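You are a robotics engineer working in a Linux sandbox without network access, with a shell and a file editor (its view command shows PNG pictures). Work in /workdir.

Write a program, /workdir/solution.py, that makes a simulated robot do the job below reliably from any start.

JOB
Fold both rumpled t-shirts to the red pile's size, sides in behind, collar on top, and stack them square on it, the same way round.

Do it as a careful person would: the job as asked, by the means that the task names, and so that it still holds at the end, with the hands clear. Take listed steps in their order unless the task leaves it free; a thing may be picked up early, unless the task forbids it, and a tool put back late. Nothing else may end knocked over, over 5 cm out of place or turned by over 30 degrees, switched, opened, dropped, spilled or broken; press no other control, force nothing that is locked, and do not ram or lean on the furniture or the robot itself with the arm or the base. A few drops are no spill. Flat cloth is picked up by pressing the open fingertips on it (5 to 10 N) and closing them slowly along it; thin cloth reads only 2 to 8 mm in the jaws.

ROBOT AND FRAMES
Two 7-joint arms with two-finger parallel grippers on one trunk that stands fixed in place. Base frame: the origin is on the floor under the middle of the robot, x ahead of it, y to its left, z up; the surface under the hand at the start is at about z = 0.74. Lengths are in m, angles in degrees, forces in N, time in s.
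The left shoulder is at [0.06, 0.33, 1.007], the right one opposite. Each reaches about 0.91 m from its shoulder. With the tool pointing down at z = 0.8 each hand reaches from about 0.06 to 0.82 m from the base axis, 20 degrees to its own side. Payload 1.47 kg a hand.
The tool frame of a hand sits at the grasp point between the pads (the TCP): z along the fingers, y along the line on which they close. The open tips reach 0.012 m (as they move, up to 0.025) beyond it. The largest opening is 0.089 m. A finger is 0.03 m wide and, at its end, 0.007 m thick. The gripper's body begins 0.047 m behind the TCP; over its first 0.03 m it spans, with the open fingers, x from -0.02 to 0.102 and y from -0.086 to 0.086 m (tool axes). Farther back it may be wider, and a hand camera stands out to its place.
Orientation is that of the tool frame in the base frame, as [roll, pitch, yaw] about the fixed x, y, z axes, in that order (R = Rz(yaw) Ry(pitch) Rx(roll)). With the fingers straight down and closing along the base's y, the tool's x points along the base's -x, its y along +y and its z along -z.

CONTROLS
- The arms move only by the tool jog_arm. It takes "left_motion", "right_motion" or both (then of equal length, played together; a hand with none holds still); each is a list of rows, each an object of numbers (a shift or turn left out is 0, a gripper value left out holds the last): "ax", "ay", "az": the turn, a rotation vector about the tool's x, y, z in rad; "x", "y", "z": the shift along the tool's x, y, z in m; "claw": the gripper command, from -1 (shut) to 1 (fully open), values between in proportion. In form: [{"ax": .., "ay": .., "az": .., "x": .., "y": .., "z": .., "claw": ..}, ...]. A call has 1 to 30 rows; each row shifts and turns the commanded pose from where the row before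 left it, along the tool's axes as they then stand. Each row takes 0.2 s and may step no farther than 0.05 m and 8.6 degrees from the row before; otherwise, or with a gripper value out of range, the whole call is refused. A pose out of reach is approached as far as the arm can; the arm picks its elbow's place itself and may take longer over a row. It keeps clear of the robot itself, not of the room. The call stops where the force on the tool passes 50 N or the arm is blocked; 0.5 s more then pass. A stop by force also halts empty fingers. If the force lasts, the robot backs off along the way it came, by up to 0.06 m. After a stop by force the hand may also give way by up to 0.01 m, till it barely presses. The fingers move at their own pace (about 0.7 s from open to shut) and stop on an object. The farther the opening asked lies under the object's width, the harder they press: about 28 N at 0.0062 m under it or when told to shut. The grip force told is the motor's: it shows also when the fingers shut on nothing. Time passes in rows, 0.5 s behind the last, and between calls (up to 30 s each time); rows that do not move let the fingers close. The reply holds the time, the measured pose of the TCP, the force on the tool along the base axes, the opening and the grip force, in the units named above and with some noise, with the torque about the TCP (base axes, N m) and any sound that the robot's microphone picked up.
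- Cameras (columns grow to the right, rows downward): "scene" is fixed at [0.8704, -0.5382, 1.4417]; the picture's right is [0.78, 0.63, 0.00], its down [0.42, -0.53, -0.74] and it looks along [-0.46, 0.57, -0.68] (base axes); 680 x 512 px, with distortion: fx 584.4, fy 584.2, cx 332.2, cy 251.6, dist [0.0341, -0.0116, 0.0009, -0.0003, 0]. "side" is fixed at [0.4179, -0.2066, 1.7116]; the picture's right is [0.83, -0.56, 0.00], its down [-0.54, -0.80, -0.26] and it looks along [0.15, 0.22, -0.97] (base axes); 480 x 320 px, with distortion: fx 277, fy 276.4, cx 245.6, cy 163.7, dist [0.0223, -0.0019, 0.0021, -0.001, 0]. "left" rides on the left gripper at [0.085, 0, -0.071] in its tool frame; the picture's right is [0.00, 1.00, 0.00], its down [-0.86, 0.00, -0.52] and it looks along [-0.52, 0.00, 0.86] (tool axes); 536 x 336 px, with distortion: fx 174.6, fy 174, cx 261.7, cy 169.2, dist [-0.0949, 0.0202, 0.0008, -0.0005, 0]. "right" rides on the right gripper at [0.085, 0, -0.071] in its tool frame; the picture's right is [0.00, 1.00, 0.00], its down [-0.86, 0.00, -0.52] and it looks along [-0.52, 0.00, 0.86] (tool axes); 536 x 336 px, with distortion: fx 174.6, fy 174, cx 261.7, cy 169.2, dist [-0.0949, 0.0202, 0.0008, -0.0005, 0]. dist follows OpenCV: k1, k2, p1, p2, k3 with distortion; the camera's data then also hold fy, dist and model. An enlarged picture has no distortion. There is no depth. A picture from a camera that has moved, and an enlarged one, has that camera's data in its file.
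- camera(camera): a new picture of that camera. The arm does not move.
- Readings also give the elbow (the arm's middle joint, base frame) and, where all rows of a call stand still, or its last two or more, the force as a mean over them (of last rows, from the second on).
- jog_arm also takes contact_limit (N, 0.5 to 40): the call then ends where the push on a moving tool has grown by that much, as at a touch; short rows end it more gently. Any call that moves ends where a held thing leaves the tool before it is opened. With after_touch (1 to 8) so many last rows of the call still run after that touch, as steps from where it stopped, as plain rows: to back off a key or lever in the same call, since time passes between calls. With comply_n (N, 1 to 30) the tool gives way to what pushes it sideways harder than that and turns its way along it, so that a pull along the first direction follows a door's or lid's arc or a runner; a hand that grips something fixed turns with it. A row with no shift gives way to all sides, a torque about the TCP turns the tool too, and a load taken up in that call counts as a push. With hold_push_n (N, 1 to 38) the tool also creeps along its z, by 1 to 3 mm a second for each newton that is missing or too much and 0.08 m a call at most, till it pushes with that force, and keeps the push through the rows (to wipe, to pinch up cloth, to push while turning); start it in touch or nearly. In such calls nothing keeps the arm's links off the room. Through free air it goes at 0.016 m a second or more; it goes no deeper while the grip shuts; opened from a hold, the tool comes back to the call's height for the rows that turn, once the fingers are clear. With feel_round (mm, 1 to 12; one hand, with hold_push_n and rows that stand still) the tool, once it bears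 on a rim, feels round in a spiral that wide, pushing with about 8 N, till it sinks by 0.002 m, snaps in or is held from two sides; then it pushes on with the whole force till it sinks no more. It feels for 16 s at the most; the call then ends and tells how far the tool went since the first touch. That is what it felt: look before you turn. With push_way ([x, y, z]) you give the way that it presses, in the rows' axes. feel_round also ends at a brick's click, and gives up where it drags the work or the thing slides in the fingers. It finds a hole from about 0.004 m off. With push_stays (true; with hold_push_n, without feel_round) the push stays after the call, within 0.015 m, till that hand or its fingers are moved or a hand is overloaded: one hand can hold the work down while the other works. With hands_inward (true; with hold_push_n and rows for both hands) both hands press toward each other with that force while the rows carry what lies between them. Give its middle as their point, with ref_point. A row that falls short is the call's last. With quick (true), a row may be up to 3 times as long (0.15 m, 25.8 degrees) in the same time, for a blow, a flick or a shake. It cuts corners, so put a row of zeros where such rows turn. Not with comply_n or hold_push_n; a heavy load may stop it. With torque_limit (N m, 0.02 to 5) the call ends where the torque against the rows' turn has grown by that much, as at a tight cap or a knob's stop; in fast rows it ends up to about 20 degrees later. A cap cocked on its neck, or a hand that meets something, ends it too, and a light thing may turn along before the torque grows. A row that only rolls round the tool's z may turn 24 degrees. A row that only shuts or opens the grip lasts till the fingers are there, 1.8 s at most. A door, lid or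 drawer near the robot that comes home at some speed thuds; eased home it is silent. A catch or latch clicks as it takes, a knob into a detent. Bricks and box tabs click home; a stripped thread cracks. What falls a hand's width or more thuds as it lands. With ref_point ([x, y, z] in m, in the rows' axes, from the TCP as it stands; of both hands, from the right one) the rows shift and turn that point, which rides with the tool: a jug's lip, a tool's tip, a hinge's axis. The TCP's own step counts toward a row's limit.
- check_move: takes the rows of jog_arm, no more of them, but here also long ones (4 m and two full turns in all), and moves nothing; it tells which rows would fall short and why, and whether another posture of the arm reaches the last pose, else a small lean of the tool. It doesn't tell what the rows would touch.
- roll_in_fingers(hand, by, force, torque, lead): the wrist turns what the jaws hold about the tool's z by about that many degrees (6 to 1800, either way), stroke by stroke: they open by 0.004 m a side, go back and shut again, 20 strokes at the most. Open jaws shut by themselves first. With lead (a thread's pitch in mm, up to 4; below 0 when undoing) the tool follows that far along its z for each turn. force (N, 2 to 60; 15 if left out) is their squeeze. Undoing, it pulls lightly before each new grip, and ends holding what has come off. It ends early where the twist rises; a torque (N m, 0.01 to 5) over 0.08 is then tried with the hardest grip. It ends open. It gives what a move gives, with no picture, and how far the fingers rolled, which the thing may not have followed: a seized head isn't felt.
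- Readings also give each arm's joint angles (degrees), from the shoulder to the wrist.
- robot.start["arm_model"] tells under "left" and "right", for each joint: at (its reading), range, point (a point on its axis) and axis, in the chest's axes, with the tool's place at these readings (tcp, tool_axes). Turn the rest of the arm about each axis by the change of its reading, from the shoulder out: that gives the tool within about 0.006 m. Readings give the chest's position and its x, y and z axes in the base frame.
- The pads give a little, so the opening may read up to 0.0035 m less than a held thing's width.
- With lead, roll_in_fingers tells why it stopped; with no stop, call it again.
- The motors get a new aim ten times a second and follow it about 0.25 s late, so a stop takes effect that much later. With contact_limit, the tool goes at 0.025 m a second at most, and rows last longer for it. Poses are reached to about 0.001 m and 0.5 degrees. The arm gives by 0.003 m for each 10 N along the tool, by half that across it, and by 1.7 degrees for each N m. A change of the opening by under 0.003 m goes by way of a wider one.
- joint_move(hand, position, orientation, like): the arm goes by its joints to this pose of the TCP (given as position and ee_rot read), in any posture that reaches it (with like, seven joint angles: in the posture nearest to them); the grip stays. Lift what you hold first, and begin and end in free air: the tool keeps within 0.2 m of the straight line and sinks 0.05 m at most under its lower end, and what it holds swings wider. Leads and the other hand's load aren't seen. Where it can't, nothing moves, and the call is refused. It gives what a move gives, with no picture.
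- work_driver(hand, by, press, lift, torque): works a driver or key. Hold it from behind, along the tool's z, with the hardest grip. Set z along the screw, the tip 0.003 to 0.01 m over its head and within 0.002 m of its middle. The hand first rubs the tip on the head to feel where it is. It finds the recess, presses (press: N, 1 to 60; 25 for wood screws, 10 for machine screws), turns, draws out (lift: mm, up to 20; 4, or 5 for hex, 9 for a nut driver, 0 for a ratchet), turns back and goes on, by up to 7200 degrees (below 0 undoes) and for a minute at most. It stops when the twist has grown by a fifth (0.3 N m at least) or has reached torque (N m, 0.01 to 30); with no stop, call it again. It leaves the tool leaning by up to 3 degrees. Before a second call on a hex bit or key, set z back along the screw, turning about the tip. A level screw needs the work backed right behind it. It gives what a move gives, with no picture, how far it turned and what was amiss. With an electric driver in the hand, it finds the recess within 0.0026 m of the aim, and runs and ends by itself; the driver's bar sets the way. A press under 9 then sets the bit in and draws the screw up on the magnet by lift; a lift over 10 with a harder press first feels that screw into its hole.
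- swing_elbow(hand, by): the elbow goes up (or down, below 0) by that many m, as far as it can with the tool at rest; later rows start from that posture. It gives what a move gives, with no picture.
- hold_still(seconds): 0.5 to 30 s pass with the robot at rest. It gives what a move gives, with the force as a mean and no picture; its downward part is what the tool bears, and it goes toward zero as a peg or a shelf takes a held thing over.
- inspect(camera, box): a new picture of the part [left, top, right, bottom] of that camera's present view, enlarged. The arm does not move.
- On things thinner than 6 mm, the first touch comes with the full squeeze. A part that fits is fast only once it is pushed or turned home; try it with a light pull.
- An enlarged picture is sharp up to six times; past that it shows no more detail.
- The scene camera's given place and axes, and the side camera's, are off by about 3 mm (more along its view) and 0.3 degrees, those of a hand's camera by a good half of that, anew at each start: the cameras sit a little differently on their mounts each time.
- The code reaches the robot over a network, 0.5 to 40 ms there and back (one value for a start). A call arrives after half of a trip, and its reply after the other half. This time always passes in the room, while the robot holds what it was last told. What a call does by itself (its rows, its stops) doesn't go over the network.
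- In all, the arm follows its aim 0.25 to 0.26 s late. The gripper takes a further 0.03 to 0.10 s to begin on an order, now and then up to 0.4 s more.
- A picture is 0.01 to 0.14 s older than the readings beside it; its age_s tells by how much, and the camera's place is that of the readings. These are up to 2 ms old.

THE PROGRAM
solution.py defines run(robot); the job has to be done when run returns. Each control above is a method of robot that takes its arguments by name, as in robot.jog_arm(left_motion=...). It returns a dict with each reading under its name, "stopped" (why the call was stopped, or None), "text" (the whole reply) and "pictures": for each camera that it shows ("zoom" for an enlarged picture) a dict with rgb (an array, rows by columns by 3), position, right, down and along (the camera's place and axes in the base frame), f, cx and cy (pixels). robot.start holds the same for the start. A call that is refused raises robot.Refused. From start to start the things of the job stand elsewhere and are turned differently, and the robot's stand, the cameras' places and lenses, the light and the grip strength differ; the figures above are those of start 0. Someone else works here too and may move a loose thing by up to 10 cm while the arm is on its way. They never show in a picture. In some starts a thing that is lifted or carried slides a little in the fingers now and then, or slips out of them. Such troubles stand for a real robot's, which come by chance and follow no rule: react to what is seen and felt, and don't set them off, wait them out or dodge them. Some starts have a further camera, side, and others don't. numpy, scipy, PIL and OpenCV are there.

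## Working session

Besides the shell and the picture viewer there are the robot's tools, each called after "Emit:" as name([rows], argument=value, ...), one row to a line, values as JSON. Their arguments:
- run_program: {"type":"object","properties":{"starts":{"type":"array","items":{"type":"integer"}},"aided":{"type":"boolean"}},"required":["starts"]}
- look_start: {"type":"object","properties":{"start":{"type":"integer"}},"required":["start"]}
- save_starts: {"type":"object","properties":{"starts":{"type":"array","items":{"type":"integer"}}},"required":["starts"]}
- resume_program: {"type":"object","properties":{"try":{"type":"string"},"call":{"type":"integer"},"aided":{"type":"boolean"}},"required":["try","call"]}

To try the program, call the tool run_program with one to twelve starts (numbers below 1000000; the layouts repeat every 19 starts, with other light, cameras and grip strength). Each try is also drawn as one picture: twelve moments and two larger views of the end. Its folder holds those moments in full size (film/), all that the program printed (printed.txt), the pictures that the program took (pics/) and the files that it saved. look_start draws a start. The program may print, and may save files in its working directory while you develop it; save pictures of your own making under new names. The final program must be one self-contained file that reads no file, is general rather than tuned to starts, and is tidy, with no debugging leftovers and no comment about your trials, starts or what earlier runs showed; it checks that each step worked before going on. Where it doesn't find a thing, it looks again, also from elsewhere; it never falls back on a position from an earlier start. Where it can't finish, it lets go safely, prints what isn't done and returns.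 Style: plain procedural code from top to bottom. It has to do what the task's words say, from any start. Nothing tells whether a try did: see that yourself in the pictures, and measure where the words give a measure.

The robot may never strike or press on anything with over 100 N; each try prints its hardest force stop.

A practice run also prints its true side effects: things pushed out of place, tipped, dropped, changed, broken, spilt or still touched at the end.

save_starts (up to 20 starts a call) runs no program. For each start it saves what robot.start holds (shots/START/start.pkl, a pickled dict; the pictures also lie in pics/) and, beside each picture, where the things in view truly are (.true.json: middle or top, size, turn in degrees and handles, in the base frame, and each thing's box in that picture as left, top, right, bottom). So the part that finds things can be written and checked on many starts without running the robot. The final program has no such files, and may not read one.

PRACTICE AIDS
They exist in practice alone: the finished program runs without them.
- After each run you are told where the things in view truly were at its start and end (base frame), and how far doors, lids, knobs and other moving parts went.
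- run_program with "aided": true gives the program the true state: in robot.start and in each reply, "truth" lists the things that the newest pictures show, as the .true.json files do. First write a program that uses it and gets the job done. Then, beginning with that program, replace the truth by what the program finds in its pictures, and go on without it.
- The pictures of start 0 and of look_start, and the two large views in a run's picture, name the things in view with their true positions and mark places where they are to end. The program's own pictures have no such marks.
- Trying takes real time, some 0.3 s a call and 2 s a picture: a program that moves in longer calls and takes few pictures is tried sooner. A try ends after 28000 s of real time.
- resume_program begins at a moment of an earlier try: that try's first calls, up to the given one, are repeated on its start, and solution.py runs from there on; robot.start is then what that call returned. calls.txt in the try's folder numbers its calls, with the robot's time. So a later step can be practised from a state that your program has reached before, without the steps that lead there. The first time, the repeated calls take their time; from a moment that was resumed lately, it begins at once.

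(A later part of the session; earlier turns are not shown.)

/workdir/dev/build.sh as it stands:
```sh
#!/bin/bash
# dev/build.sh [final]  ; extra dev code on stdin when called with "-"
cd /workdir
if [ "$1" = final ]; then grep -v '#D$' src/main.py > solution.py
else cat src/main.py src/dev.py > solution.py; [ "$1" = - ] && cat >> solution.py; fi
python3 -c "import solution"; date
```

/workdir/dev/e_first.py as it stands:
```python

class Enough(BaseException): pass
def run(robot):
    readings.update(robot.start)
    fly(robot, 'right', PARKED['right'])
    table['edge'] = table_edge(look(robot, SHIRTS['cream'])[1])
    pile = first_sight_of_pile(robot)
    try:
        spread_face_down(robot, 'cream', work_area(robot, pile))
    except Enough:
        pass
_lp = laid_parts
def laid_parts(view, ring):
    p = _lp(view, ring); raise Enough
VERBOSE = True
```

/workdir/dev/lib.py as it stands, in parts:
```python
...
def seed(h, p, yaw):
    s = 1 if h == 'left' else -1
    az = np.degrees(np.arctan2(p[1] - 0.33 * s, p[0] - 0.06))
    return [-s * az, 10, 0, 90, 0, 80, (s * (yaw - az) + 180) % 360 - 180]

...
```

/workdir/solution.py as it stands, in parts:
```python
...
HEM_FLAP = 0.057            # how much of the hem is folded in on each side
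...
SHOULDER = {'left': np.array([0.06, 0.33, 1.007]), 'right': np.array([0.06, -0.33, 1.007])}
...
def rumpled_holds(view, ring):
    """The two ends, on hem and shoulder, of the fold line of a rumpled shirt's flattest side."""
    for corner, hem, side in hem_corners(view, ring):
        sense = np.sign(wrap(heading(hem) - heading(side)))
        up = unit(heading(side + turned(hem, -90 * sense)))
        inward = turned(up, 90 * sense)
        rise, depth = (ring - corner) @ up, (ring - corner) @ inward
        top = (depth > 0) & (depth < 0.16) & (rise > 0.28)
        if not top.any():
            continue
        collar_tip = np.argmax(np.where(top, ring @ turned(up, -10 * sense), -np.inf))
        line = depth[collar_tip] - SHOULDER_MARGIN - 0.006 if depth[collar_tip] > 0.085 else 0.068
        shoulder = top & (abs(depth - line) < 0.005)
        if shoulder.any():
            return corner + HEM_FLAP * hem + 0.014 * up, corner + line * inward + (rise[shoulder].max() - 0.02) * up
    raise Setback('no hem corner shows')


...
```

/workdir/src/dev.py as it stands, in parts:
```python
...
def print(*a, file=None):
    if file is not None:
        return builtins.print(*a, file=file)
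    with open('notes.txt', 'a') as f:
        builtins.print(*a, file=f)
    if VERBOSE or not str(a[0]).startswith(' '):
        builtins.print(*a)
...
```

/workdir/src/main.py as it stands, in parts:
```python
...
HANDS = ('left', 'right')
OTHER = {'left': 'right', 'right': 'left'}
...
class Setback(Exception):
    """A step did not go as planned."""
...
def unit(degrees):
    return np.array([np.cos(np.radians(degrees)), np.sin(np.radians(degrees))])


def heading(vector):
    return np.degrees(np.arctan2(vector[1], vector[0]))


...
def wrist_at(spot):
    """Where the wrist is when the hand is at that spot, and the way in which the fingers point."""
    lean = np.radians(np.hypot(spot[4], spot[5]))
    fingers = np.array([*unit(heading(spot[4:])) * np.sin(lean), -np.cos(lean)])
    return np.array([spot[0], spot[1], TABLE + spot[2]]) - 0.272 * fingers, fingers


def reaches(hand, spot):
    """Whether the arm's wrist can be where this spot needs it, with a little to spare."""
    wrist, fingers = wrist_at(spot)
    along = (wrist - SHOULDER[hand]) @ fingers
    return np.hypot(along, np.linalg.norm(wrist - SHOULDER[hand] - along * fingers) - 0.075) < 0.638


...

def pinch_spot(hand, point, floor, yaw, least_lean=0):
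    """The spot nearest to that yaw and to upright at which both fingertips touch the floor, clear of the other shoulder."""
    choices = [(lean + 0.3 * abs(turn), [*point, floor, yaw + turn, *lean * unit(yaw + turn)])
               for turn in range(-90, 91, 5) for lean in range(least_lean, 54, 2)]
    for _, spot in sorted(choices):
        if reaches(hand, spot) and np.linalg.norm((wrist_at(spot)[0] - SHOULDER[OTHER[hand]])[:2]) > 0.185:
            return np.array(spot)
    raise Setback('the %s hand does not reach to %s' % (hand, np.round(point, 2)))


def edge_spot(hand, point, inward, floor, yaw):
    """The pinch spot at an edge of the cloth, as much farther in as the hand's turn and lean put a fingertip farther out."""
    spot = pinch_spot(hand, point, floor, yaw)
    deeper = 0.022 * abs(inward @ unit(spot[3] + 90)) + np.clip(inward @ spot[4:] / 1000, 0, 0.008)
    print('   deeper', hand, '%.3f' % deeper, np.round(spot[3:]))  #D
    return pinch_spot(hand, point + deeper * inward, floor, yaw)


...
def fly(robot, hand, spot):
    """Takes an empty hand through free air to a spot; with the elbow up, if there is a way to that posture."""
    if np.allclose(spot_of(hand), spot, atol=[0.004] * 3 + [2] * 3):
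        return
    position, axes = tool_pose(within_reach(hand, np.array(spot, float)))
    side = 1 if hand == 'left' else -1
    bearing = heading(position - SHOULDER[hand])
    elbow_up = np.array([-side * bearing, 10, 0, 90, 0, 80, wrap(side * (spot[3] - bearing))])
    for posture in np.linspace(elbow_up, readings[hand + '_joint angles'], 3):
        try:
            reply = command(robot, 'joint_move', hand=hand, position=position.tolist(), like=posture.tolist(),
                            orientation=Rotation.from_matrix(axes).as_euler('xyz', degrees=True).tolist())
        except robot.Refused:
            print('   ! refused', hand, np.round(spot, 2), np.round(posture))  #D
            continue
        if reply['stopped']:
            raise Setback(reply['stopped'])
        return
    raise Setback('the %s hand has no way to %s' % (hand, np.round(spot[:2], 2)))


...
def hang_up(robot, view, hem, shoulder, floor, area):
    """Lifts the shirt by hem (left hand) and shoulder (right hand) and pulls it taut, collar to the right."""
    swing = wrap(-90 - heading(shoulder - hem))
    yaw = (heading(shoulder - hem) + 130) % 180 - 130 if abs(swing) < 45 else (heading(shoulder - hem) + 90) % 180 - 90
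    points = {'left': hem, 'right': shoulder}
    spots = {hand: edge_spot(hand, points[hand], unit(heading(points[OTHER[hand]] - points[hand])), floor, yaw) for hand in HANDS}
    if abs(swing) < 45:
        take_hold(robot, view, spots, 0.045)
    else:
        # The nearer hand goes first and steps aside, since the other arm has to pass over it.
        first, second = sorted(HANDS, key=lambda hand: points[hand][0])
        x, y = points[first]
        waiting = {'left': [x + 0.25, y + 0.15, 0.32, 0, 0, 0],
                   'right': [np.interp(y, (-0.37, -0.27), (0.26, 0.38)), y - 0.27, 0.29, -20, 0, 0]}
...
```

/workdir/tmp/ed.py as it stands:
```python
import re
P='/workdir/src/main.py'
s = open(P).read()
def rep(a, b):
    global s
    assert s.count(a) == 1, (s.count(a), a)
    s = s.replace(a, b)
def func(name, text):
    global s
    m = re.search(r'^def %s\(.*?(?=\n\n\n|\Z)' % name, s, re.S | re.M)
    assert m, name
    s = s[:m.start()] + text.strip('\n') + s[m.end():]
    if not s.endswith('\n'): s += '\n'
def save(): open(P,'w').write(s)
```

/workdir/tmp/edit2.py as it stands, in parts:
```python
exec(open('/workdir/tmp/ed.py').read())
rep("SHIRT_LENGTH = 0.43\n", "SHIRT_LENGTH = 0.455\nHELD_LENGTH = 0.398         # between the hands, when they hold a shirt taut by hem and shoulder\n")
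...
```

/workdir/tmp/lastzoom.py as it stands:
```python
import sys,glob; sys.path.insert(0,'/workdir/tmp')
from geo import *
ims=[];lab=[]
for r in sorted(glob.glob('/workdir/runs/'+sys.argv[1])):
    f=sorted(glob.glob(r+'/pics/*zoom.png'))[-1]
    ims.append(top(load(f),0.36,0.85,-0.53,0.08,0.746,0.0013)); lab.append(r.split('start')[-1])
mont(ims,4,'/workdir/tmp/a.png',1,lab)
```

View /workdir/tmp/a.png

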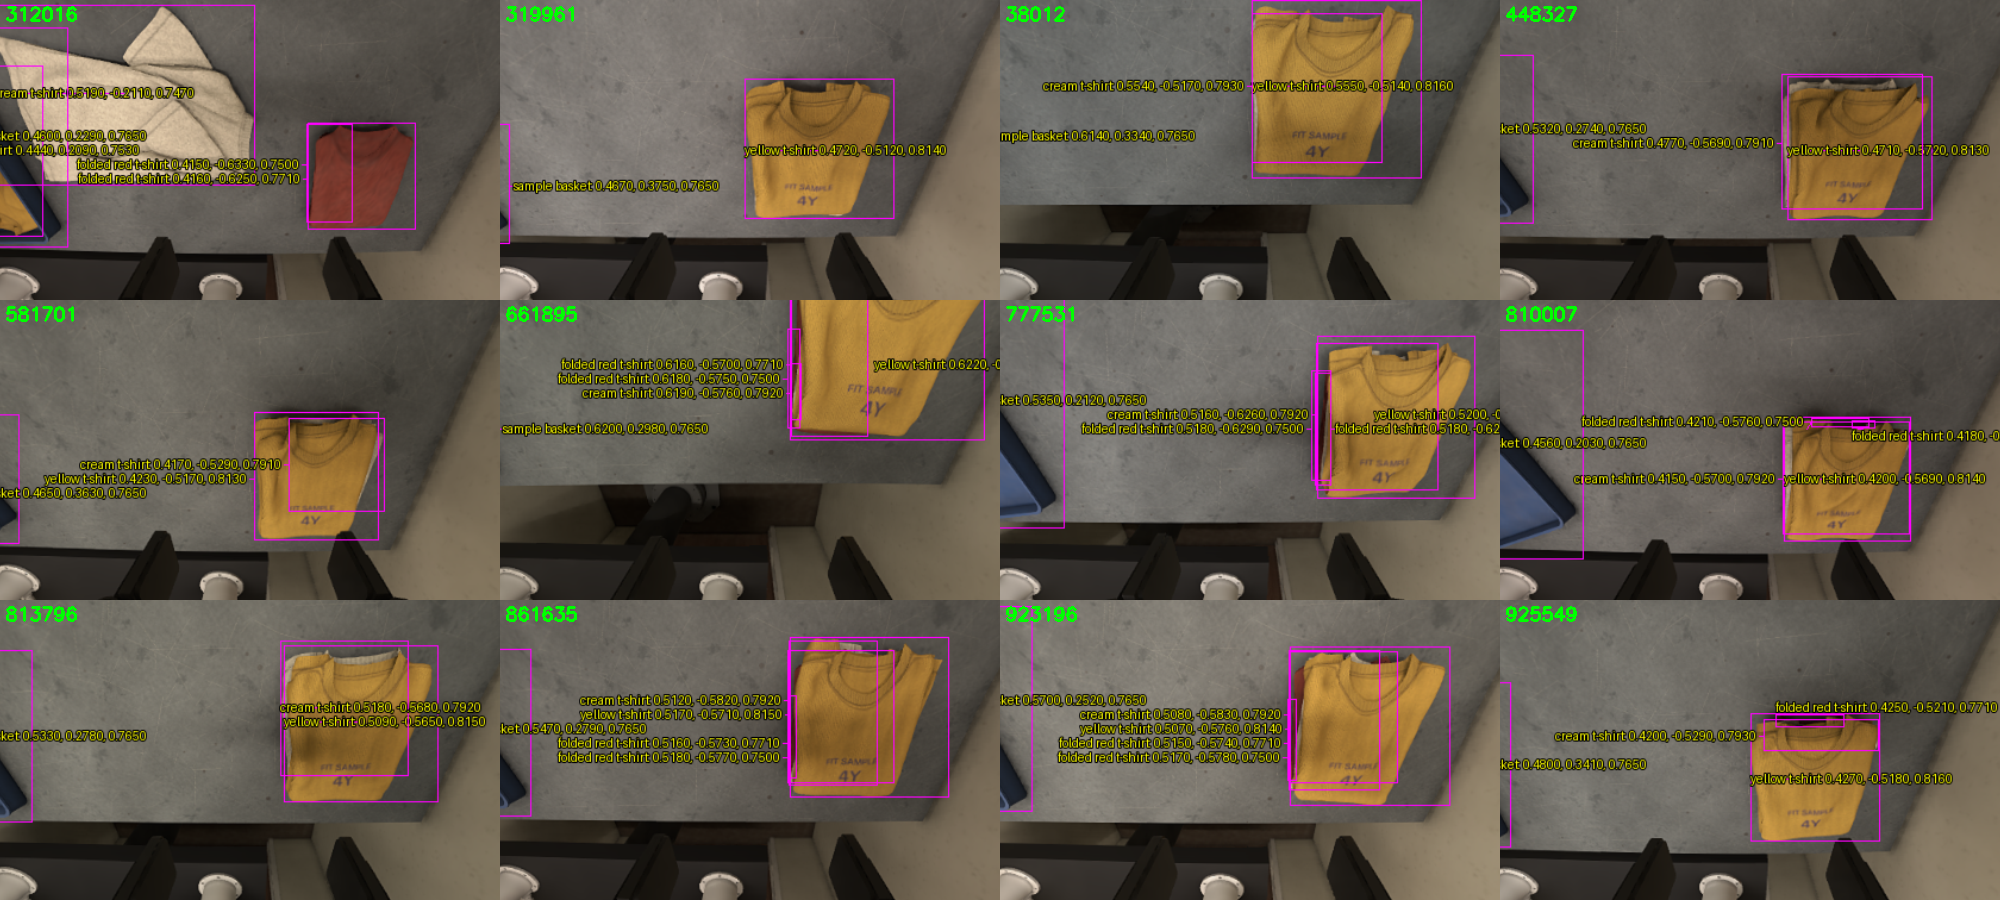

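```bash
cd /workdir && python3 - <<'E'
import numpy as np,glob,re
S={}; exec(open('src/main.py').read(),S); S['print']=lambda *a,**k:None
seen={}
for r in sorted(glob.glob('runs/03[13]*')):
    l=[x for x in open(r+'/notes.txt') if x.startswith('  hang cream')][0]
    n=list(map(float,re.findall(r'-?\d+\.\d*',l))); seen[int(r.split('start')[-1])%19]=n
seen[99]=[0.49,-0.395,0.78,-0.385]
for L,n in sorted(seen.items()):
    h,s=np.array(n[:2]),np.array(n[2:4]); up=S['unit'](S['heading'](s-h)); inw=S['turned'](up,90); c=h-0.057*inw-0.014*up
    out=[]
    for flap in (0.057,0.02,np.clip(np.linalg.norm(c-[0.06,0.33])-0.8,0.02,0.08)):
        p=c+flap*inw+0.014*up; u=S['unit'](S['heading'](s-p))
        try: sp=S['edge_spot']('left',p,u,0,S['heading'](u)); out.append('%.3f: r %.3f turn %4.0f lean %2.0f'%(flap,np.linalg.norm(sp[:2]-[0.06,0.33]),sp[3]-S['heading'](u),np.hypot(*sp[4:])))
        except S['Setback']: out.append('%.3f: none                   '%flap)
    print('%2d'%L,c.round(3),' | '.join(out))
E
```

```text
 0 [ 0.443 -0.386] 0.057: r 0.780 turn  -25 lean 18 | 0.020: r 0.811 turn  -40 lean 26 | 0.020: r 0.811 turn  -40 lean 26
 1 [ 0.323 -0.335] 0.057: r 0.666 turn    0 lean  0 | 0.020: r 0.700 turn    0 lean  0 | 0.020: r 0.700 turn    0 lean  0
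 2 [ 0.232 -0.314] 0.057: r 0.620 turn    0 lean  0 | 0.020: r 0.653 turn    0 lean  0 | 0.020: r 0.653 turn    0 lean  0
 3 [ 0.381 -0.412] 0.057: r 0.760 turn  -35 lean 14 | 0.020: r 0.795 turn  -55 lean 22 | 0.020: r 0.795 turn  -55 lean 22
 4 [ 0.37  -0.336] 0.057: r 0.702 turn    0 lean  0 | 0.020: r 0.732 turn    0 lean  8 | 0.020: r 0.732 turn    0 lean  8
 5 [ 0.386 -0.381] 0.057: r 0.747 turn   -5 lean 12 | 0.020: r 0.781 turn  -25 lean 20 | 0.020: r 0.781 turn  -25 lean 20
 6 [ 0.238 -0.396] 0.057: r 0.703 turn    0 lean  0 | 0.020: r 0.744 turn  -35 lean  8 | 0.020: r 0.744 turn  -35 lean  8
 7 [ 0.437 -0.405] 0.057: r 0.794 turn  -20 lean 24 | 0.020: r 0.825 turn  -45 lean 30 | 0.026: r 0.820 turn  -45 lean 28
 8 [ 0.247 -0.311] 0.057: r 0.632 turn    0 lean  0 | 0.020: r 0.660 turn    0 lean  0 | 0.020: r 0.660 turn    0 lean  0
 9 [ 0.247 -0.3  ] 0.057: r 0.611 turn    0 lean  0 | 0.020: r 0.645 turn    0 lean  0 | 0.020: r 0.645 turn    0 lean  0
10 [ 0.263 -0.428] 0.057: r 0.740 turn  -20 lean 10 | 0.020: r 0.774 turn  -50 lean 16 | 0.020: r 0.774 turn  -50 lean 16
11 [ 0.438 -0.337] 0.057: r 0.745 turn    0 lean 10 | 0.020: r 0.770 turn  -15 lean 16 | 0.020: r 0.770 turn  -15 lean 16
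12 [ 0.381 -0.317] 0.057: r 0.686 turn    0 lean  0 | 0.020: r 0.716 turn    0 lean  2 | 0.020: r 0.716 turn    0 lean  2
13 [ 0.383 -0.446] 0.057: r 0.799 turn  -30 lean 26 | 0.020: r 0.833 turn  -55 lean 32 | 0.040: r 0.816 turn  -45 lean 28
14 [ 0.346 -0.333] 0.057: r 0.678 turn    0 lean  0 | 0.020: r 0.711 turn    0 lean  0 | 0.020: r 0.711 turn    0 lean  0
15 [ 0.308 -0.385] 0.057: r 0.715 turn    0 lean  2 | 0.020: r 0.753 turn  -25 lean 12 | 0.020: r 0.753 turn  -25 lean 12
16 [ 0.293 -0.338] 0.057: r 0.663 turn    0 lean  0 | 0.020: r 0.696 turn    0 lean  0 | 0.020: r 0.696 turn    0 lean  0
17 [ 0.245 -0.448] 0.057: r 0.752 turn  -45 lean 10 | 0.020: r 0.784 turn  -85 lean 16 | 0.020: r 0.784 turn  -85 lean 16
18 [ 0.315 -0.409] 0.057: r 0.738 turn  -10 lean 10 | 0.020: r 0.773 turn  -35 lean 18 | 0.020: r 0.773 turn  -35 lean 18
99 [ 0.478 -0.452] 0.057: r 0.855 turn  -45 lean 40 | 0.020: none                    | 0.080: r 0.835 turn  -40 lean 32
```

```bash
cd /workdir && python3 - <<'E'
exec(open('/workdir/tmp/ed.py').read())
rep('''    """The two ends, on hem and shoulder, of the fold line of a rumpled shirt's flattest side."""
''','''    """The places on hem and shoulder by which to hang up a rumpled shirt: the fold line of its flattest side.

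    A shirt that will not turn over is only flattened. Its hem is held as near to the corner as the arm
    reaches, so that it does not twist if the fingers get only its upper layer.
    """
''')
rep('''            return corner + HEM_FLAP * hem + 0.014 * up, corner''','''            flap = HEM_FLAP if sense < 0 else np.clip(np.linalg.norm(corner - SHOULDER['left'][:2]) - 0.81, 0.02, 0.08)
            return corner + flap * hem + 0.014 * up, corner''')
save()
E
dev/build.sh - < dev/e_first.py; sed -i 's/^VERBOSE = True$//' solution.py
```

```text
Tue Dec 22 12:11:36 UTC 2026
```

Emit:
run_program(starts=[312016,264,777531,200026,10023,448327,813796,400007,700023,810007,319961,500013])

```text
start 312016: the program ran to its end; ended at 73 s after 60 calls; force stops 0; side effects: none; picture: runs/034_start312016/film.png
truly, at the start (base frame, m): yellow t-shirt middle [0.444, 0.209, 0.753]; cream t-shirt middle [0.401, -0.317, 0.751]; sample basket middle [0.46, 0.229, 0.765], turned -89.0 degrees
truly, at the end (base frame, m): yellow t-shirt middle [0.444, 0.209, 0.753]; cream t-shirt middle [0.545, -0.291, 0.746]; sample basket middle [0.46, 0.229, 0.765], turned -89.0 degrees
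Spreading the cream shirt: the left hand has no way to [ 0.28 -0.42].

start 264: the program ran to its end; ended at 69 s after 52 calls; force stops 0; side effects: none; picture: runs/034_start264/film.png
truly, at the start (base frame, m): yellow t-shirt middle [0.444, 0.209, 0.753]; cream t-shirt middle [0.401, -0.317, 0.751]; sample basket middle [0.46, 0.229, 0.765], turned -89.0 degrees
truly, at the end (base frame, m): yellow t-shirt middle [0.444, 0.209, 0.753]; cream t-shirt middle [0.545, -0.284, 0.745]; sample basket middle [0.46, 0.229, 0.765], turned -89.0 degrees

start 777531: the program ran to its end; ended at 62 s after 45 calls; force stops 0; side effects: none; picture: runs/034_start777531/film.png
truly, at the start (base frame, m): yellow t-shirt middle [0.521, 0.192, 0.753]; cream t-shirt middle [0.536, -0.313, 0.751]; sample basket middle [0.535, 0.212, 0.765], turned -84.0 degrees
truly, at the end (base frame, m): yellow t-shirt middle [0.521, 0.192, 0.753]; cream t-shirt middle [0.545, -0.304, 0.746]; sample basket middle [0.535, 0.212, 0.765], turned -84.0 degrees

start 200026: the program ran to its end; ended at 62 s after 44 calls; force stops 0; side effects: none; picture: runs/034_start200026/film.png
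truly, at the start (base frame, m): yellow t-shirt middle [0.521, 0.192, 0.753]; cream t-shirt middle [0.536, -0.313, 0.751]; sample basket middle [0.535, 0.212, 0.765], turned -84.0 degrees
truly, at the end (base frame, m): yellow t-shirt middle [0.521, 0.192, 0.753]; cream t-shirt middle [0.548, -0.302, 0.746]; sample basket middle [0.535, 0.212, 0.765], turned -84.0 degrees

start 10023: the program ran to its end; ended at 64 s after 49 calls; force stops 0; side effects: none; picture: runs/034_start10023/film.png
truly, at the start (base frame, m): yellow t-shirt middle [0.427, 0.23, 0.753]; cream t-shirt middle [0.427, -0.306, 0.751]; sample basket middle [0.439, 0.252, 0.765], turned -80.0 degrees; folded red t-shirt middle [0.416, -0.625, 0.771], turned -89.0 degrees
truly, at the end (base frame, m): yellow t-shirt middle [0.427, 0.23, 0.753]; cream t-shirt middle [0.549, -0.28, 0.746]; sample basket middle [0.439, 0.252, 0.765], turned -80.0 degrees

start 448327: the program ran to its end; ended at 64 s after 43 calls; force stops 0; side effects: none; picture: runs/034_start448327/film.png
truly, at the start (base frame, m): yellow t-shirt middle [0.517, 0.254, 0.753]; cream t-shirt middle [0.512, -0.255, 0.751]; sample basket middle [0.532, 0.274, 0.765], turned -86.0 degrees
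truly, at the end (base frame, m): yellow t-shirt middle [0.517, 0.254, 0.753]; cream t-shirt middle [0.546, -0.253, 0.745]; sample basket middle [0.532, 0.274, 0.765], turned -86.0 degrees

start 813796: the program ran to its end; ended at 65 s after 47 calls; force stops 0; side effects: none; picture: runs/034_start813796/film.png
truly, at the start (base frame, m): yellow t-shirt middle [0.518, 0.258, 0.753]; cream t-shirt middle [0.603, -0.29, 0.751]; sample basket middle [0.533, 0.278, 0.765], turned -87.0 degrees
truly, at the end (base frame, m): yellow t-shirt middle [0.518, 0.258, 0.753]; cream t-shirt middle [0.549, -0.255, 0.746]; sample basket middle [0.533, 0.278, 0.765], turned -87.0 degrees

start 400007: the program ran to its end; ended at 66 s after 49 calls; force stops 0; side effects: none; picture: runs/034_start400007/film.png
truly, at the start (base frame, m): yellow t-shirt middle [0.612, 0.185, 0.753]; cream t-shirt middle [0.611, -0.268, 0.751]; sample basket middle [0.628, 0.205, 0.765], turned -89.0 degrees
truly, at the end (base frame, m): yellow t-shirt middle [0.612, 0.185, 0.753]; cream t-shirt middle [0.577, -0.268, 0.745]; sample basket middle [0.628, 0.205, 0.765], turned -89.0 degrees

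start 700023: the program ran to its end; ended at 63 s after 49 calls; force stops 0; side effects: none; picture: runs/034_start700023/film.png
truly, at the start (base frame, m): yellow t-shirt middle [0.43, 0.181, 0.753]; cream t-shirt middle [0.426, -0.305, 0.751]; sample basket middle [0.448, 0.198, 0.765], turned -96.0 degrees
truly, at the end (base frame, m): yellow t-shirt middle [0.43, 0.181, 0.753]; cream t-shirt middle [0.55, -0.312, 0.745]; sample basket middle [0.448, 0.198, 0.765], turned -96.0 degrees

start 810007: the program ran to its end; ended at 67 s after 49 calls; force stops 0; side effects: none; picture: runs/034_start810007/film.png
truly, at the start (base frame, m): yellow t-shirt middle [0.446, 0.179, 0.753]; cream t-shirt middle [0.484, -0.289, 0.751]; sample basket middle [0.456, 0.203, 0.765], turned -72.0 degrees
truly, at the end (base frame, m): yellow t-shirt middle [0.446, 0.179, 0.753]; cream t-shirt middle [0.55, -0.26, 0.745]; sample basket middle [0.456, 0.203, 0.765], turned -72.0 degrees

start 319961: the program ran to its end; ended at 68 s after 48 calls; force stops 0; side effects: none; picture: runs/034_start319961/film.png
truly, at the start (base frame, m): yellow t-shirt middle [0.452, 0.355, 0.753]; cream t-shirt middle [0.474, -0.202, 0.751]; sample basket middle [0.467, 0.375, 0.765], turned -87.0 degrees
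truly, at the end (base frame, m): yellow t-shirt middle [0.452, 0.355, 0.753]; cream t-shirt middle [0.576, -0.208, 0.745]; sample basket middle [0.467, 0.375, 0.765], turned -87.0 degrees

start 500013: the program ran to its end; ended at 68 s after 50 calls; force stops 0; side effects: none; picture: runs/034_start500013/film.png
truly, at the start (base frame, m): yellow t-shirt middle [0.403, 0.327, 0.753]; cream t-shirt middle [0.422, -0.192, 0.751]; sample basket middle [0.42, 0.345, 0.765], turned -94.0 degrees
truly, at the end (base frame, m): yellow t-shirt middle [0.403, 0.327, 0.753]; cream t-shirt middle [0.593, -0.16, 0.744]; sample basket middle [0.42, 0.345, 0.765], turned -94.0 degrees
```

```bash
cd /workdir; for r in runs/034*; do echo "== ${r##*start} L$(( ${r##*start} % 19 )) $(grep -E 'deeper left|span|far side|laid:|refused' $r/notes.txt | cut -c4-150 | tr '\n' '|')"; done; python3 tmp/lastzoom.py '034*'
```

```text
== 10023 L10 deeper left 0.025 [-63.   6. -13.]|span 0.354 0.0027 0.0034|far side: slants -0.001 0.007 cuff 0.100 True|laid: turn -3.0 length 0.447 width 0.270 near 0.431 hem -0.012 tips [[0.066, 0.0], [0.177, 0.003]] cuff [0.37  0.127] up True neat False|
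== 200026 L13 deeper left 0.024 [-36.  24. -18.]|span 0.356 0.0031 0.0038|far side: slants -0.002 0.007 cuff 0.100 True|laid: turn -1.2 length 0.442 width 0.261 near 0.426 hem -0.054 tips [[0.06, 0.0], [0.169, 0.003]] cuff [0.361 0.125] up True neat False|
== 264 L17 deeper left 0.022 [-80.   8. -45.]|! refused left [  0.28  -0.43   0.13 -70.13   6.12 -16.93] [74. 10.  0. 90.  0. 80.  4.]|span 0.346 0.0045 0.0039|far side: slants -0.003 0.007 cuff 0.099 True|laid: turn -2.2 length 0.449 width 0.269 near 0.426 hem -0.027 tips [[0.059, 0.0], [0.168, 0.0]] cuff [0.368 0.117] up True neat False|
== 312016 L17 deeper left 0.022 [-80.   8. -45.]|! refused left [  0.28  -0.42   0.13 -65.04   6.75 -14.51] [74. 10.  0. 90.  0. 80.  9.]|! refused left [  0.28  -0.42   0.13 -65.04   6.75 -14.51] [ 43.   1.  -2. 100.  -0.  78. -15.]|! refused left [  0.28  -0.42   0.13 -65.04   6.75 -14.51] [ 11.  -7.  -4. 110.  -1.  77. -38.]|deeper left 0.022 [-80.   8. -43.]|span 0.347 0.0032 0.0035|far side: slants 0.005 -0.005 cuff 0.097 True|laid: turn -2.9 length 0.436 width 0.261 near 0.430 hem -0.033 tips [[0.056, 0.001], [0.165, 0.0]] cuff [0.357 0.117] up True neat False|
== 319961 L1 deeper left 0.000 [11.  0.  0.]|span 0.385 0.0036 0.0036|far side: slants 0.004 0.001 cuff 0.064 True|laid: turn 1.2 length 0.452 width 0.299 near 0.433 hem 0.024 tips [[0.062, 0.007], [0.172, 0.0]] cuff [0.363 0.105] up True neat False|
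== 400007 L0 deeper left 0.019 [-26.  23. -11.]|span 0.353 0.0034 0.0027|far side: slants -0.000 0.003 cuff 0.091 True|laid: turn -3.0 length 0.444 width 0.279 near 0.458 hem -0.003 tips [[0.07, 0.0], [0.181, 0.001]] cuff [0.371 0.125] up True neat False|
== 448327 L3 deeper left 0.024 [-26.  22. -11.]|span 0.352 0.0033 0.0032|far side: slants -0.000 0.003 cuff 0.097 True|laid: turn -2.4 length 0.444 width 0.262 near 0.433 hem 0.006 tips [[0.051, 0.0], [0.162, 0.0]] cuff [0.359 0.115] up True neat True|
== 500013 L9 deeper left 0.000 [1. 0. 0.]|span 0.387 0.0039 0.0038|far side: slants 0.004 0.001 cuff 0.071 True|laid: turn -0.0 length 0.450 width 0.299 near 0.451 hem 0.079 tips [[0.069, 0.004], [0.177, 0.0]] cuff [0.371 0.117] up True neat False|
== 700023 L6 deeper left 0.022 [-70.   2.  -6.]|span 0.348 0.0036 0.0036|far side: slants 0.003 0.001 cuff 0.087 True|laid: turn -0.0 length 0.442 width 0.287 near 0.412 hem -0.081 tips [[0.067, 0.002], [0.177, 0.0]] cuff [0.374 0.114] up True neat False|
== 777531 L13 deeper left 0.025 [-42.  21. -19.]|span 0.353 0.0042 0.0035|far side: slants 0.002 -0.001 cuff 0.108 True|laid: turn -2.1 length 0.439 width 0.253 near 0.431 hem -0.050 tips [[0.063, 0.0], [0.172, 0.003]] cuff [0.361 0.131] up True neat False|
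== 810007 L18 deeper left 0.022 [-34.  13.  -9.]|span 0.359 0.0035 0.0038|far side: slants -0.001 0.008 cuff 0.095 True|laid: turn -1.6 length 0.447 width 0.277 near 0.423 hem -0.007 tips [[0.064, 0.001], [0.174, 0.0]] cuff [0.372 0.116] up True neat False|
== 813796 L7 deeper left 0.022 [-35.  23. -16.]|span 0.354 0.0028 0.0034|far side: slants 0.000 0.005 cuff 0.099 True|laid: turn -3.0 length 0.441 width 0.260 near 0.436 hem 0.008 tips [[0.053, 0.005], [0.163, 0.0]] cuff [0.359 0.117] up True neat True|
```

View /workdir/tmp/a.png

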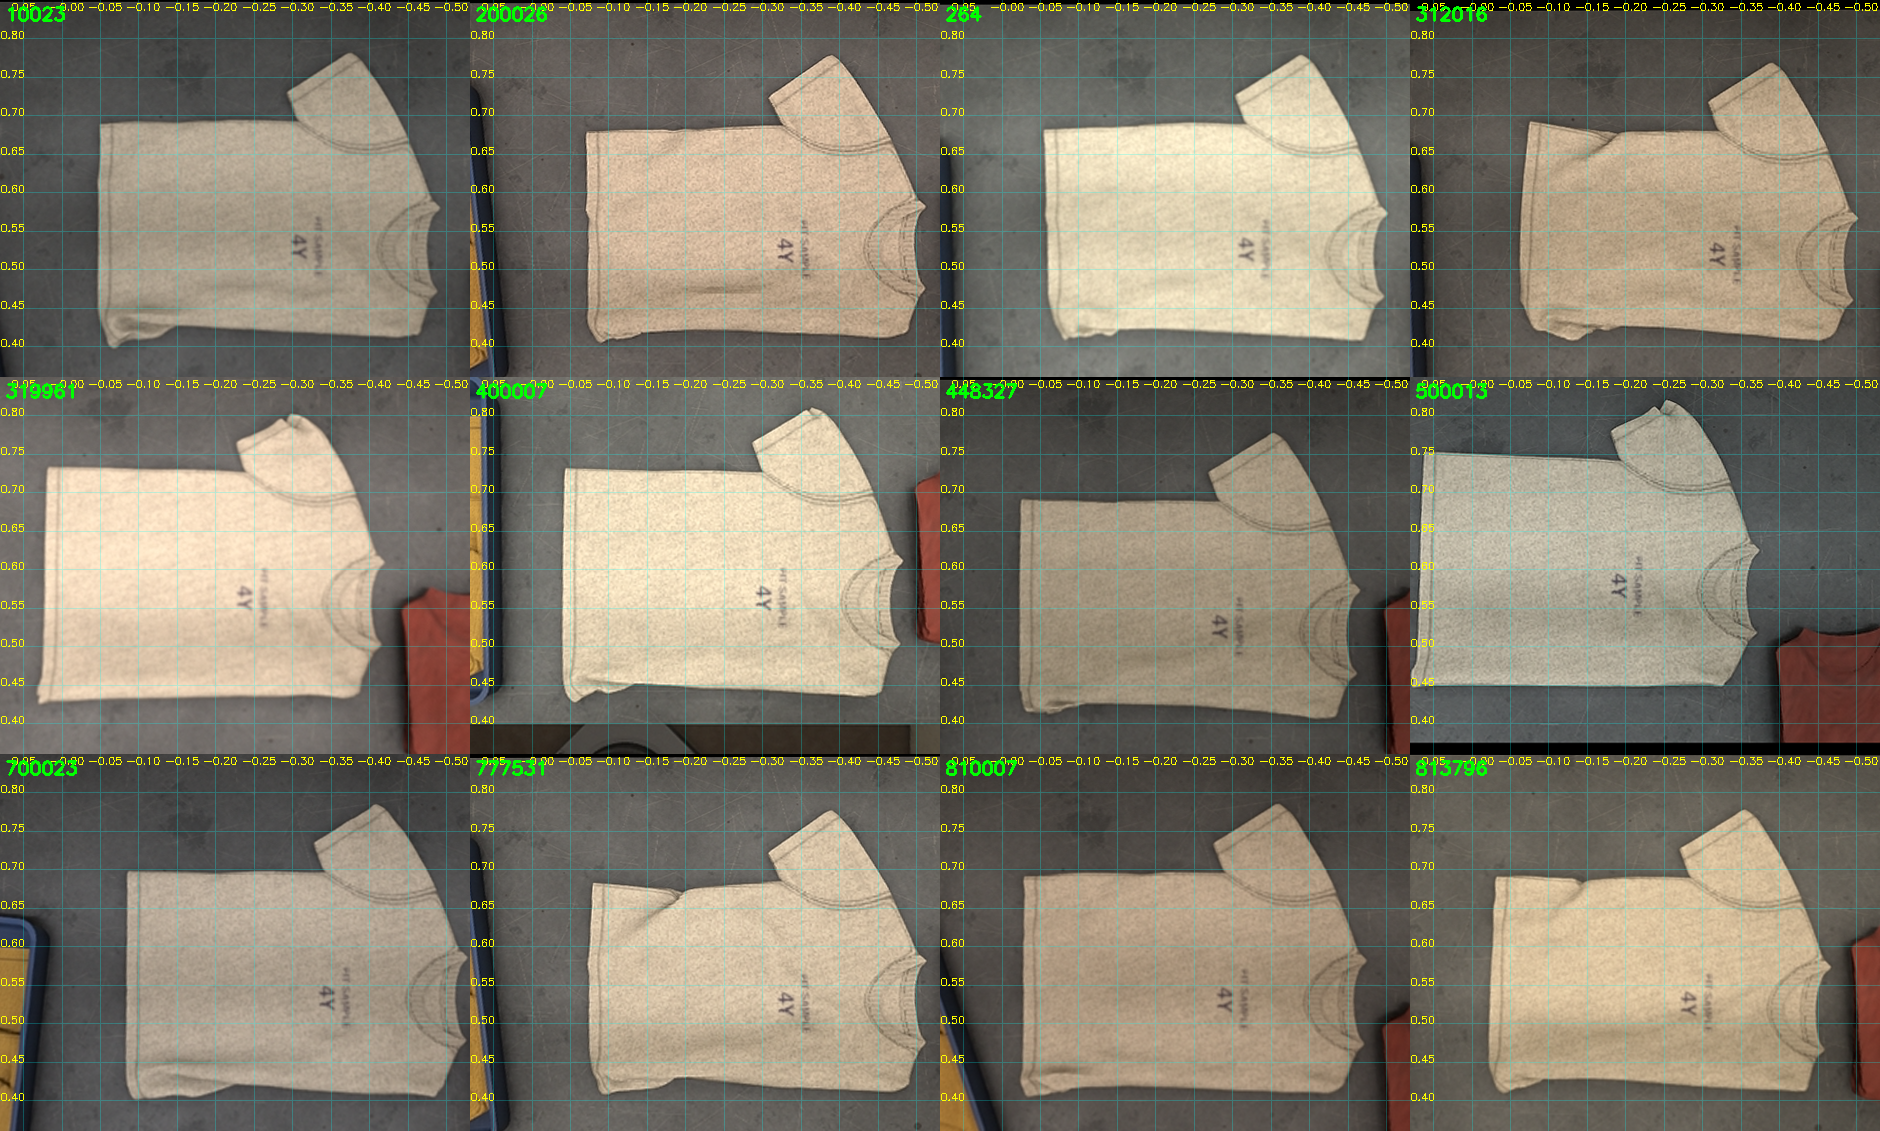

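```bash
cd /workdir && python3 - <<'E'
exec(open('/workdir/tmp/ed.py').read())
func('pinch_spot','''
def pinch_spot(hand, point, floor, yaw, least_lean=0, inward=np.zeros(2)):
    """The spot nearest to that yaw and to upright at which both fingertips touch the floor, clear of the other shoulder.

    At an edge of the cloth it lies as much farther inward as turn and lean put a fingertip farther out.
    """
    choices = [(lean + 0.3 * abs(turn), turn, lean) for turn in range(-90, 91, 5) for lean in range(least_lean, 54, 2)]
    for _, turn, lean in sorted(choices):
        leaning, closing = lean * unit(yaw + turn), unit(yaw + turn + 90)
        deeper = 0.022 * abs(inward @ closing) + np.clip(inward @ leaning / 1000, 0, 0.008)
        spot = np.array([*point + deeper * inward, floor, yaw + turn, *leaning])
        room = np.linalg.norm((wrist_at(spot)[0] - SHOULDER[OTHER[hand]])[:2])
        if reaches(hand, spot) and room > 0.18 + 0.025 * abs(closing[0]):
            if inward.any(): print('   deeper', hand, '%.3f room %.3f' % (deeper, room), turn, lean)  #D
            return spot
    raise Setback('the %s hand does not reach to %s' % (hand, np.round(point, 2)))
''')
m = re.search(r'^def edge_spot\(.*?\n\n\n', s, re.S | re.M); s = s[:m.start()] + s[m.end():]
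rep("spots = {hand: edge_spot(hand, points[hand], unit(heading(points[OTHER[hand]] - points[hand])), floor, yaw) for hand in HANDS}",
    "spots = {hand: pinch_spot(hand, points[hand], floor, yaw, inward=unit(heading(points[OTHER[hand]] - points[hand])))\n             for hand in HANDS}")
rep("readings[hand + '_joint angles'], 3):","readings[hand + '_joint angles'], 5):")
save()
E
python3 - <<'E'
import numpy as np,glob,re
S={}; exec(open('/workdir/src/main.py').read(),S); buf=[]; S['print']=lambda *a,**k:buf.append(' '.join(map(str,a))[10:])
seen={}
for r in sorted(glob.glob('/workdir/runs/03[13]*')):
    N=open(r+'/notes.txt').read().split('\n')
    L=int(r.split('start')[-1])%19
    for n in ('cream','yellow'):
        l=[x for x in N if x.startswith('  hang '+n)]
        if l: seen[L,n]=list(map(float,re.findall(r'-?\d+\.\d*',l[0])))
seen[99,'cream']=[0.49,-0.395,0.78,-0.385]
for L in sorted({k[0] for k in seen}):
    buf.clear()
    n=seen[L,'cream']; h,s=np.array(n[:2]),np.array(n[2:4]); up=S['unit'](S['heading'](s-h)); inw=S['turned'](up,90); c=h-0.057*inw-0.014*up
    flap=np.clip(np.linalg.norm(c-[0.06,0.33])-0.81,0.02,0.08); p=c+flap*inw+0.014*up; u=S['unit'](S['heading'](s-p))
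    S['pinch_spot']('left',p,0,S['heading'](u),inward=u); S['pinch_spot']('right',s,0,S['heading'](u),inward=-u)
    if (L,'yellow') in seen:
        n=seen[L,'yellow']; h,s=np.array(n[:2]),np.array(n[2:4]); u=S['unit'](S['heading'](s-h)); yaw=(S['heading'](u)+90)%180-90
        S['pinch_spot']('left',h,0.005,yaw,inward=u); S['pinch_spot']('right',s,0.005,yaw,inward=-u)
    print('%2d'%L,' | '.join(b.ljust(30) for b in buf))
E
```

```text
 0 left 0.022 room 0.327 -40 26   | right 0.000 room 0.972 0 0     | left 0.000 room 0.809 0 10     | right 0.000 room 0.468 0 0    
 1 left 0.000 room 0.276 0 0      | right 0.000 room 0.814 0 0     | left 0.000 room 0.837 0 0      | right 0.000 room 0.253 0 0    
 2 left 0.000 room 0.191 0 0      | right 0.000 room 0.786 0 0     | left 0.000 room 0.782 0 0      | right 0.000 room 0.244 0 0    
 3 left 0.026 room 0.273 -55 22   | right 0.000 room 0.872 0 0     | left 0.000 room 0.820 0 0      | right 0.000 room 0.350 0 0    
 4 left 0.008 room 0.300 0 8      | right 0.000 room 0.931 0 0     | left 0.000 room 0.835 0 0      | right 0.000 room 0.366 0 0    
 5 left 0.017 room 0.275 -25 20   | right 0.000 room 0.941 0 0     | left 0.000 room 0.812 0 0      | right 0.000 room 0.374 0 0    
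 6 left 0.023 room 0.204 -60 8    | right 0.000 room 0.883 0 0     | left 0.000 room 0.676 0 0      | right 0.000 room 0.295 0 0    
 7 left 0.024 room 0.313 -45 30   | right 0.000 room 0.974 0 0     | left 0.000 room 0.819 0 0      | right 0.000 room 0.350 0 0    
 8 left 0.000 room 0.210 0 0      | right 0.000 room 0.849 0 0     | left 0.000 room 0.781 0 0      | right 0.000 room 0.300 0 0    
 9 left 0.000 room 0.209 0 0      | right 0.000 room 0.785 0 0     | left 0.000 room 0.763 0 0      | right 0.000 room 0.189 0 0    
10 left 0.026 room 0.210 -65 14   | right 0.000 room 0.872 0 0     | left 0.000 room 0.753 0 0      | right 0.000 room 0.297 0 0    
11 left 0.008 room 0.314 0 20     | right 0.000 room 0.982 0 0     | left 0.000 room 0.895 0 2      | right 0.000 room 0.432 0 0    
12 left 0.002 room 0.332 0 2      | right 0.000 room 0.904 0 0     | left 0.000 room 0.933 0 2      | right 0.000 room 0.436 0 0    
13 left 0.025 room 0.259 -50 30   | right 0.000 room 0.939 0 0     | left 0.000 room 0.788 0 0      | right 0.000 room 0.397 0 0    
14 left 0.000 room 0.302 0 0      | right 0.000 room 0.860 0 0     | left 0.000 room 0.810 0 0      | right 0.000 room 0.370 0 0    
15 left 0.017 room 0.231 -25 12   | right 0.000 room 0.900 0 0     | left 0.000 room 0.691 0 0      | right 0.000 room 0.269 0 0    
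16 left 0.000 room 0.249 0 0      | right 0.000 room 0.839 0 0     | left 0.000 room 0.842 0 0      | right 0.000 room 0.268 0 0    
17 left 0.022 room 0.205 -90 18   | right 0.000 room 0.856 0 0    
18 left 0.021 room 0.218 -35 18   | right 0.000 room 0.893 0 0     | left 0.000 room 0.750 0 0      | right 0.000 room 0.371 0 0    
99 left 0.021 room 0.332 -35 34   | right 0.000 room 1.008 0 2    
```

```bash
cd /workdir && sed -i 's/for turn in range(-90, 91, 5) for lean/for turn in range(-110, 111, 5) for lean/' src/main.py && cp src/main.py src/main_v6.py && dev/build.sh && python3 -c "
import random; random.seed(6)
print([19*random.randrange(100,50000)+l for l in (17,17,13,10,6,9,0,7,14,15,8,3)])"
```

```text
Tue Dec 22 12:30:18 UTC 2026
[716412, 102237, 605866, 327665, 47753, 2460, 183160, 827229, 732179, 587457, 947899, 916905]
```

Emit:
run_program(starts=[716412,102237,605866,327665,47753,2460,183160,827229,732179,587457,947899,916905])

```text
start 716412: the program ran to its end; ended at 417 s after 271 calls; force stops 0; side effects: none; picture: runs/035_start716412/film.png
truly, at the start (base frame, m): yellow t-shirt middle [0.444, 0.209, 0.753]; cream t-shirt middle [0.401, -0.317, 0.751]; sample basket middle [0.46, 0.229, 0.765], turned -89.0 degrees
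truly, at the end (base frame, m): yellow t-shirt middle [0.418, -0.612, 0.813]; cream t-shirt middle [0.416, -0.619, 0.791]; sample basket middle [0.46, 0.229, 0.765], turned -89.0 degrees; folded red t-shirt middle [0.425, -0.619, 0.771], turned -89.0 degrees; folded red t-shirt middle [0.427, -0.623, 0.75], turned -90.0 degrees

start 102237: the program ran to its end; ended at 435 s after 292 calls; force stops 0; side effects: none; picture: runs/035_start102237/film.png
truly, at the start (base frame, m): yellow t-shirt middle [0.444, 0.209, 0.753]; cream t-shirt middle [0.401, -0.317, 0.751]; sample basket middle [0.46, 0.229, 0.765], turned -89.0 degrees
truly, at the end (base frame, m): yellow t-shirt middle [0.42, -0.62, 0.816]; cream t-shirt middle [0.413, -0.628, 0.794]; sample basket middle [0.46, 0.229, 0.765], turned -89.0 degrees; folded red t-shirt middle [0.419, -0.62, 0.771], turned -90.0 degrees; folded red t-shirt middle [0.421, -0.626, 0.75], turned -91.0 degrees
Folding the side of the cream shirt: the left hand missed the cloth.

start 605866: the program ran to its end; ended at 397 s after 260 calls; force stops 0; side effects: none; picture: runs/035_start605866/film.png
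truly, at the start (base frame, m): yellow t-shirt middle [0.521, 0.192, 0.753]; cream t-shirt middle [0.536, -0.313, 0.751]; sample basket middle [0.535, 0.213, 0.765], turned -84.0 degrees
truly, at the end (base frame, m): yellow t-shirt middle [0.516, -0.625, 0.815]; cream t-shirt middle [0.509, -0.623, 0.791]; sample basket middle [0.535, 0.213, 0.765], turned -84.0 degrees; folded red t-shirt middle [0.51, -0.625, 0.771], turned -90.0 degrees; folded red t-shirt middle [0.513, -0.629, 0.75], turned -91.0 degrees

start 327665: the program ran to its end; ended at 435 s after 307 calls; force stops 0; side effects: none; picture: runs/035_start327665/film.png
truly, at the start (base frame, m): yellow t-shirt middle [0.427, 0.23, 0.753]; cream t-shirt middle [0.427, -0.306, 0.751]; sample basket middle [0.439, 0.252, 0.765], turned -80.0 degrees
truly, at the end (base frame, m): yellow t-shirt middle [0.41, -0.626, 0.815]; cream t-shirt middle [0.416, -0.631, 0.792]; sample basket middle [0.439, 0.252, 0.765], turned -80.0 degrees; folded red t-shirt middle [0.423, -0.625, 0.771], turned -88.0 degrees; folded red t-shirt middle [0.424, -0.628, 0.75], turned -90.0 degrees
Sliding the pile: the pile has moved.
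Sliding the pile: the pile has moved.
Sliding the pile: the pile has moved.
Sliding the pile: the pile has moved.

start 47753: the program ran to its end; ended at 407 s after 270 calls; force stops 0; side effects: none; picture: runs/035_start47753/film.png
truly, at the start (base frame, m): yellow t-shirt middle [0.43, 0.181, 0.753]; cream t-shirt middle [0.426, -0.305, 0.751]; sample basket middle [0.448, 0.198, 0.765], turned -96.0 degrees
truly, at the end (base frame, m): yellow t-shirt middle [0.427, -0.619, 0.816]; cream t-shirt middle [0.427, -0.623, 0.793]; sample basket middle [0.448, 0.198, 0.765], turned -96.0 degrees; folded red t-shirt middle [0.422, -0.622, 0.771], turned -88.0 degrees; folded red t-shirt middle [0.425, -0.625, 0.75], turned -90.0 degrees

start 2460: the program ran to its end; ended at 412 s after 275 calls; force stops 0; side effects: none; picture: runs/035_start2460/film.png
truly, at the start (base frame, m): yellow t-shirt middle [0.403, 0.327, 0.753]; cream t-shirt middle [0.422, -0.192, 0.751]; sample basket middle [0.42, 0.345, 0.765], turned -94.0 degrees
truly, at the end (base frame, m): yellow t-shirt middle [0.408, -0.468, 0.814]; cream t-shirt middle [0.405, -0.471, 0.792]; folded red t-shirt middle [0.417, -0.476, 0.771], turned -92.0 degrees; folded red t-shirt middle [0.419, -0.48, 0.75], turned -93.0 degrees; sample basket middle [0.42, 0.345, 0.765], turned -94.0 degrees

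start 183160: the program ran to its end; ended at 408 s after 270 calls; force stops 0; side effects: none; picture: runs/035_start183160/film.png
truly, at the start (base frame, m): yellow t-shirt middle [0.612, 0.185, 0.753]; cream t-shirt middle [0.611, -0.268, 0.751]; sample basket middle [0.628, 0.205, 0.765], turned -89.0 degrees
truly, at the end (base frame, m): yellow t-shirt middle [0.613, -0.57, 0.813]; cream t-shirt middle [0.61, -0.569, 0.791]; sample basket middle [0.628, 0.206, 0.765], turned -90.0 degrees; folded red t-shirt middle [0.612, -0.576, 0.771], turned -92.0 degrees; folded red t-shirt middle [0.614, -0.578, 0.75], turned -93.0 degrees

start 827229: the program ran to its end; ended at 419 s after 303 calls; force stops 0; side effects: sample pile was pushed out of place; picture: runs/035_start827229/film.png
truly, at the start (base frame, m): yellow t-shirt middle [0.518, 0.258, 0.753]; cream t-shirt middle [0.603, -0.29, 0.751]; sample basket middle [0.533, 0.278, 0.765], turned -87.0 degrees
truly, at the end (base frame, m): yellow t-shirt middle [0.517, -0.345, 0.815]; cream t-shirt middle [0.522, -0.346, 0.793]; sample basket middle [0.533, 0.278, 0.765], turned -87.0 degrees
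Sliding the pile: the pile has moved.
Sliding the pile: the pile has moved.
Sliding the pile: the pile has moved.
Sliding the pile: the pile has moved.
Sliding the pile: the pile has moved.
Not done: putting the pile back in its place (the pile would not slide into place).

start 732179: the program ran to its end; ended at 414 s after 266 calls; force stops 0; side effects: none; picture: runs/035_start732179/film.png
truly, at the start (base frame, m): yellow t-shirt middle [0.543, 0.234, 0.753]; cream t-shirt middle [0.513, -0.215, 0.751]; sample basket middle [0.56, 0.253, 0.765], turned -92.0 degrees
truly, at the end (base frame, m): yellow t-shirt middle [0.519, -0.523, 0.813]; cream t-shirt middle [0.519, -0.528, 0.792]; folded red t-shirt middle [0.517, -0.526, 0.771], turned -90.0 degrees; sample basket middle [0.56, 0.253, 0.765], turned -92.0 degrees; folded red t-shirt middle [0.518, -0.53, 0.75], turned -91.0 degrees

start 587457: the program ran to its end; ended at 407 s after 277 calls; force stops 0; side effects: none; picture: runs/035_start587457/film.png
truly, at the start (base frame, m): yellow t-shirt middle [0.435, 0.21, 0.753]; cream t-shirt middle [0.486, -0.285, 0.751]; sample basket middle [0.454, 0.227, 0.765], turned -99.0 degrees
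truly, at the end (base frame, m): yellow t-shirt middle [0.416, -0.578, 0.813]; cream t-shirt middle [0.403, -0.57, 0.792]; sample basket middle [0.454, 0.227, 0.765], turned -99.0 degrees; folded red t-shirt middle [0.414, -0.575, 0.771], turned -89.0 degrees; folded red t-shirt middle [0.416, -0.577, 0.75], turned -91.0 degrees

start 947899: the program ran to its end; ended at 440 s after 314 calls; force stops 0; side effects: sample pile was pushed out of place; picture: runs/035_start947899/film.png
truly, at the start (base frame, m): yellow t-shirt middle [0.449, 0.251, 0.753]; cream t-shirt middle [0.441, -0.249, 0.751]; sample basket middle [0.462, 0.273, 0.765], turned -80.0 degrees
truly, at the end (base frame, m): yellow t-shirt middle [0.409, -0.361, 0.814]; cream t-shirt middle [0.382, -0.367, 0.793]; sample basket middle [0.462, 0.273, 0.765], turned -80.0 degrees
Sliding the pile: the pile has moved.
Sliding the pile: the pile has moved.
Sliding the pile: the pile has moved.
Sliding the pile: the pile has moved.
Sliding the pile: the pile has moved.
Not done: putting the pile back in its place (the pile would not slide into place).

start 916905: the program ran to its end; ended at 428 s after 284 calls; force stops 0; side effects: none; picture: runs/035_start916905/film.png
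truly, at the start (base frame, m): yellow t-shirt middle [0.517, 0.254, 0.753]; cream t-shirt middle [0.512, -0.255, 0.751]; sample basket middle [0.532, 0.274, 0.765], turned -86.0 degrees
truly, at the end (base frame, m): yellow t-shirt middle [0.46, -0.569, 0.815]; cream t-shirt middle [0.468, -0.578, 0.793]; sample basket middle [0.532, 0.274, 0.765], turned -86.0 degrees; folded red t-shirt middle [0.471, -0.575, 0.771], turned -88.0 degrees; folded red t-shirt middle [0.471, -0.578, 0.75], turned -91.0 degrees
Folding the side of the cream shirt: the left hand missed the cloth.
Folding the side of the cream shirt: the left hand missed the cloth.
```

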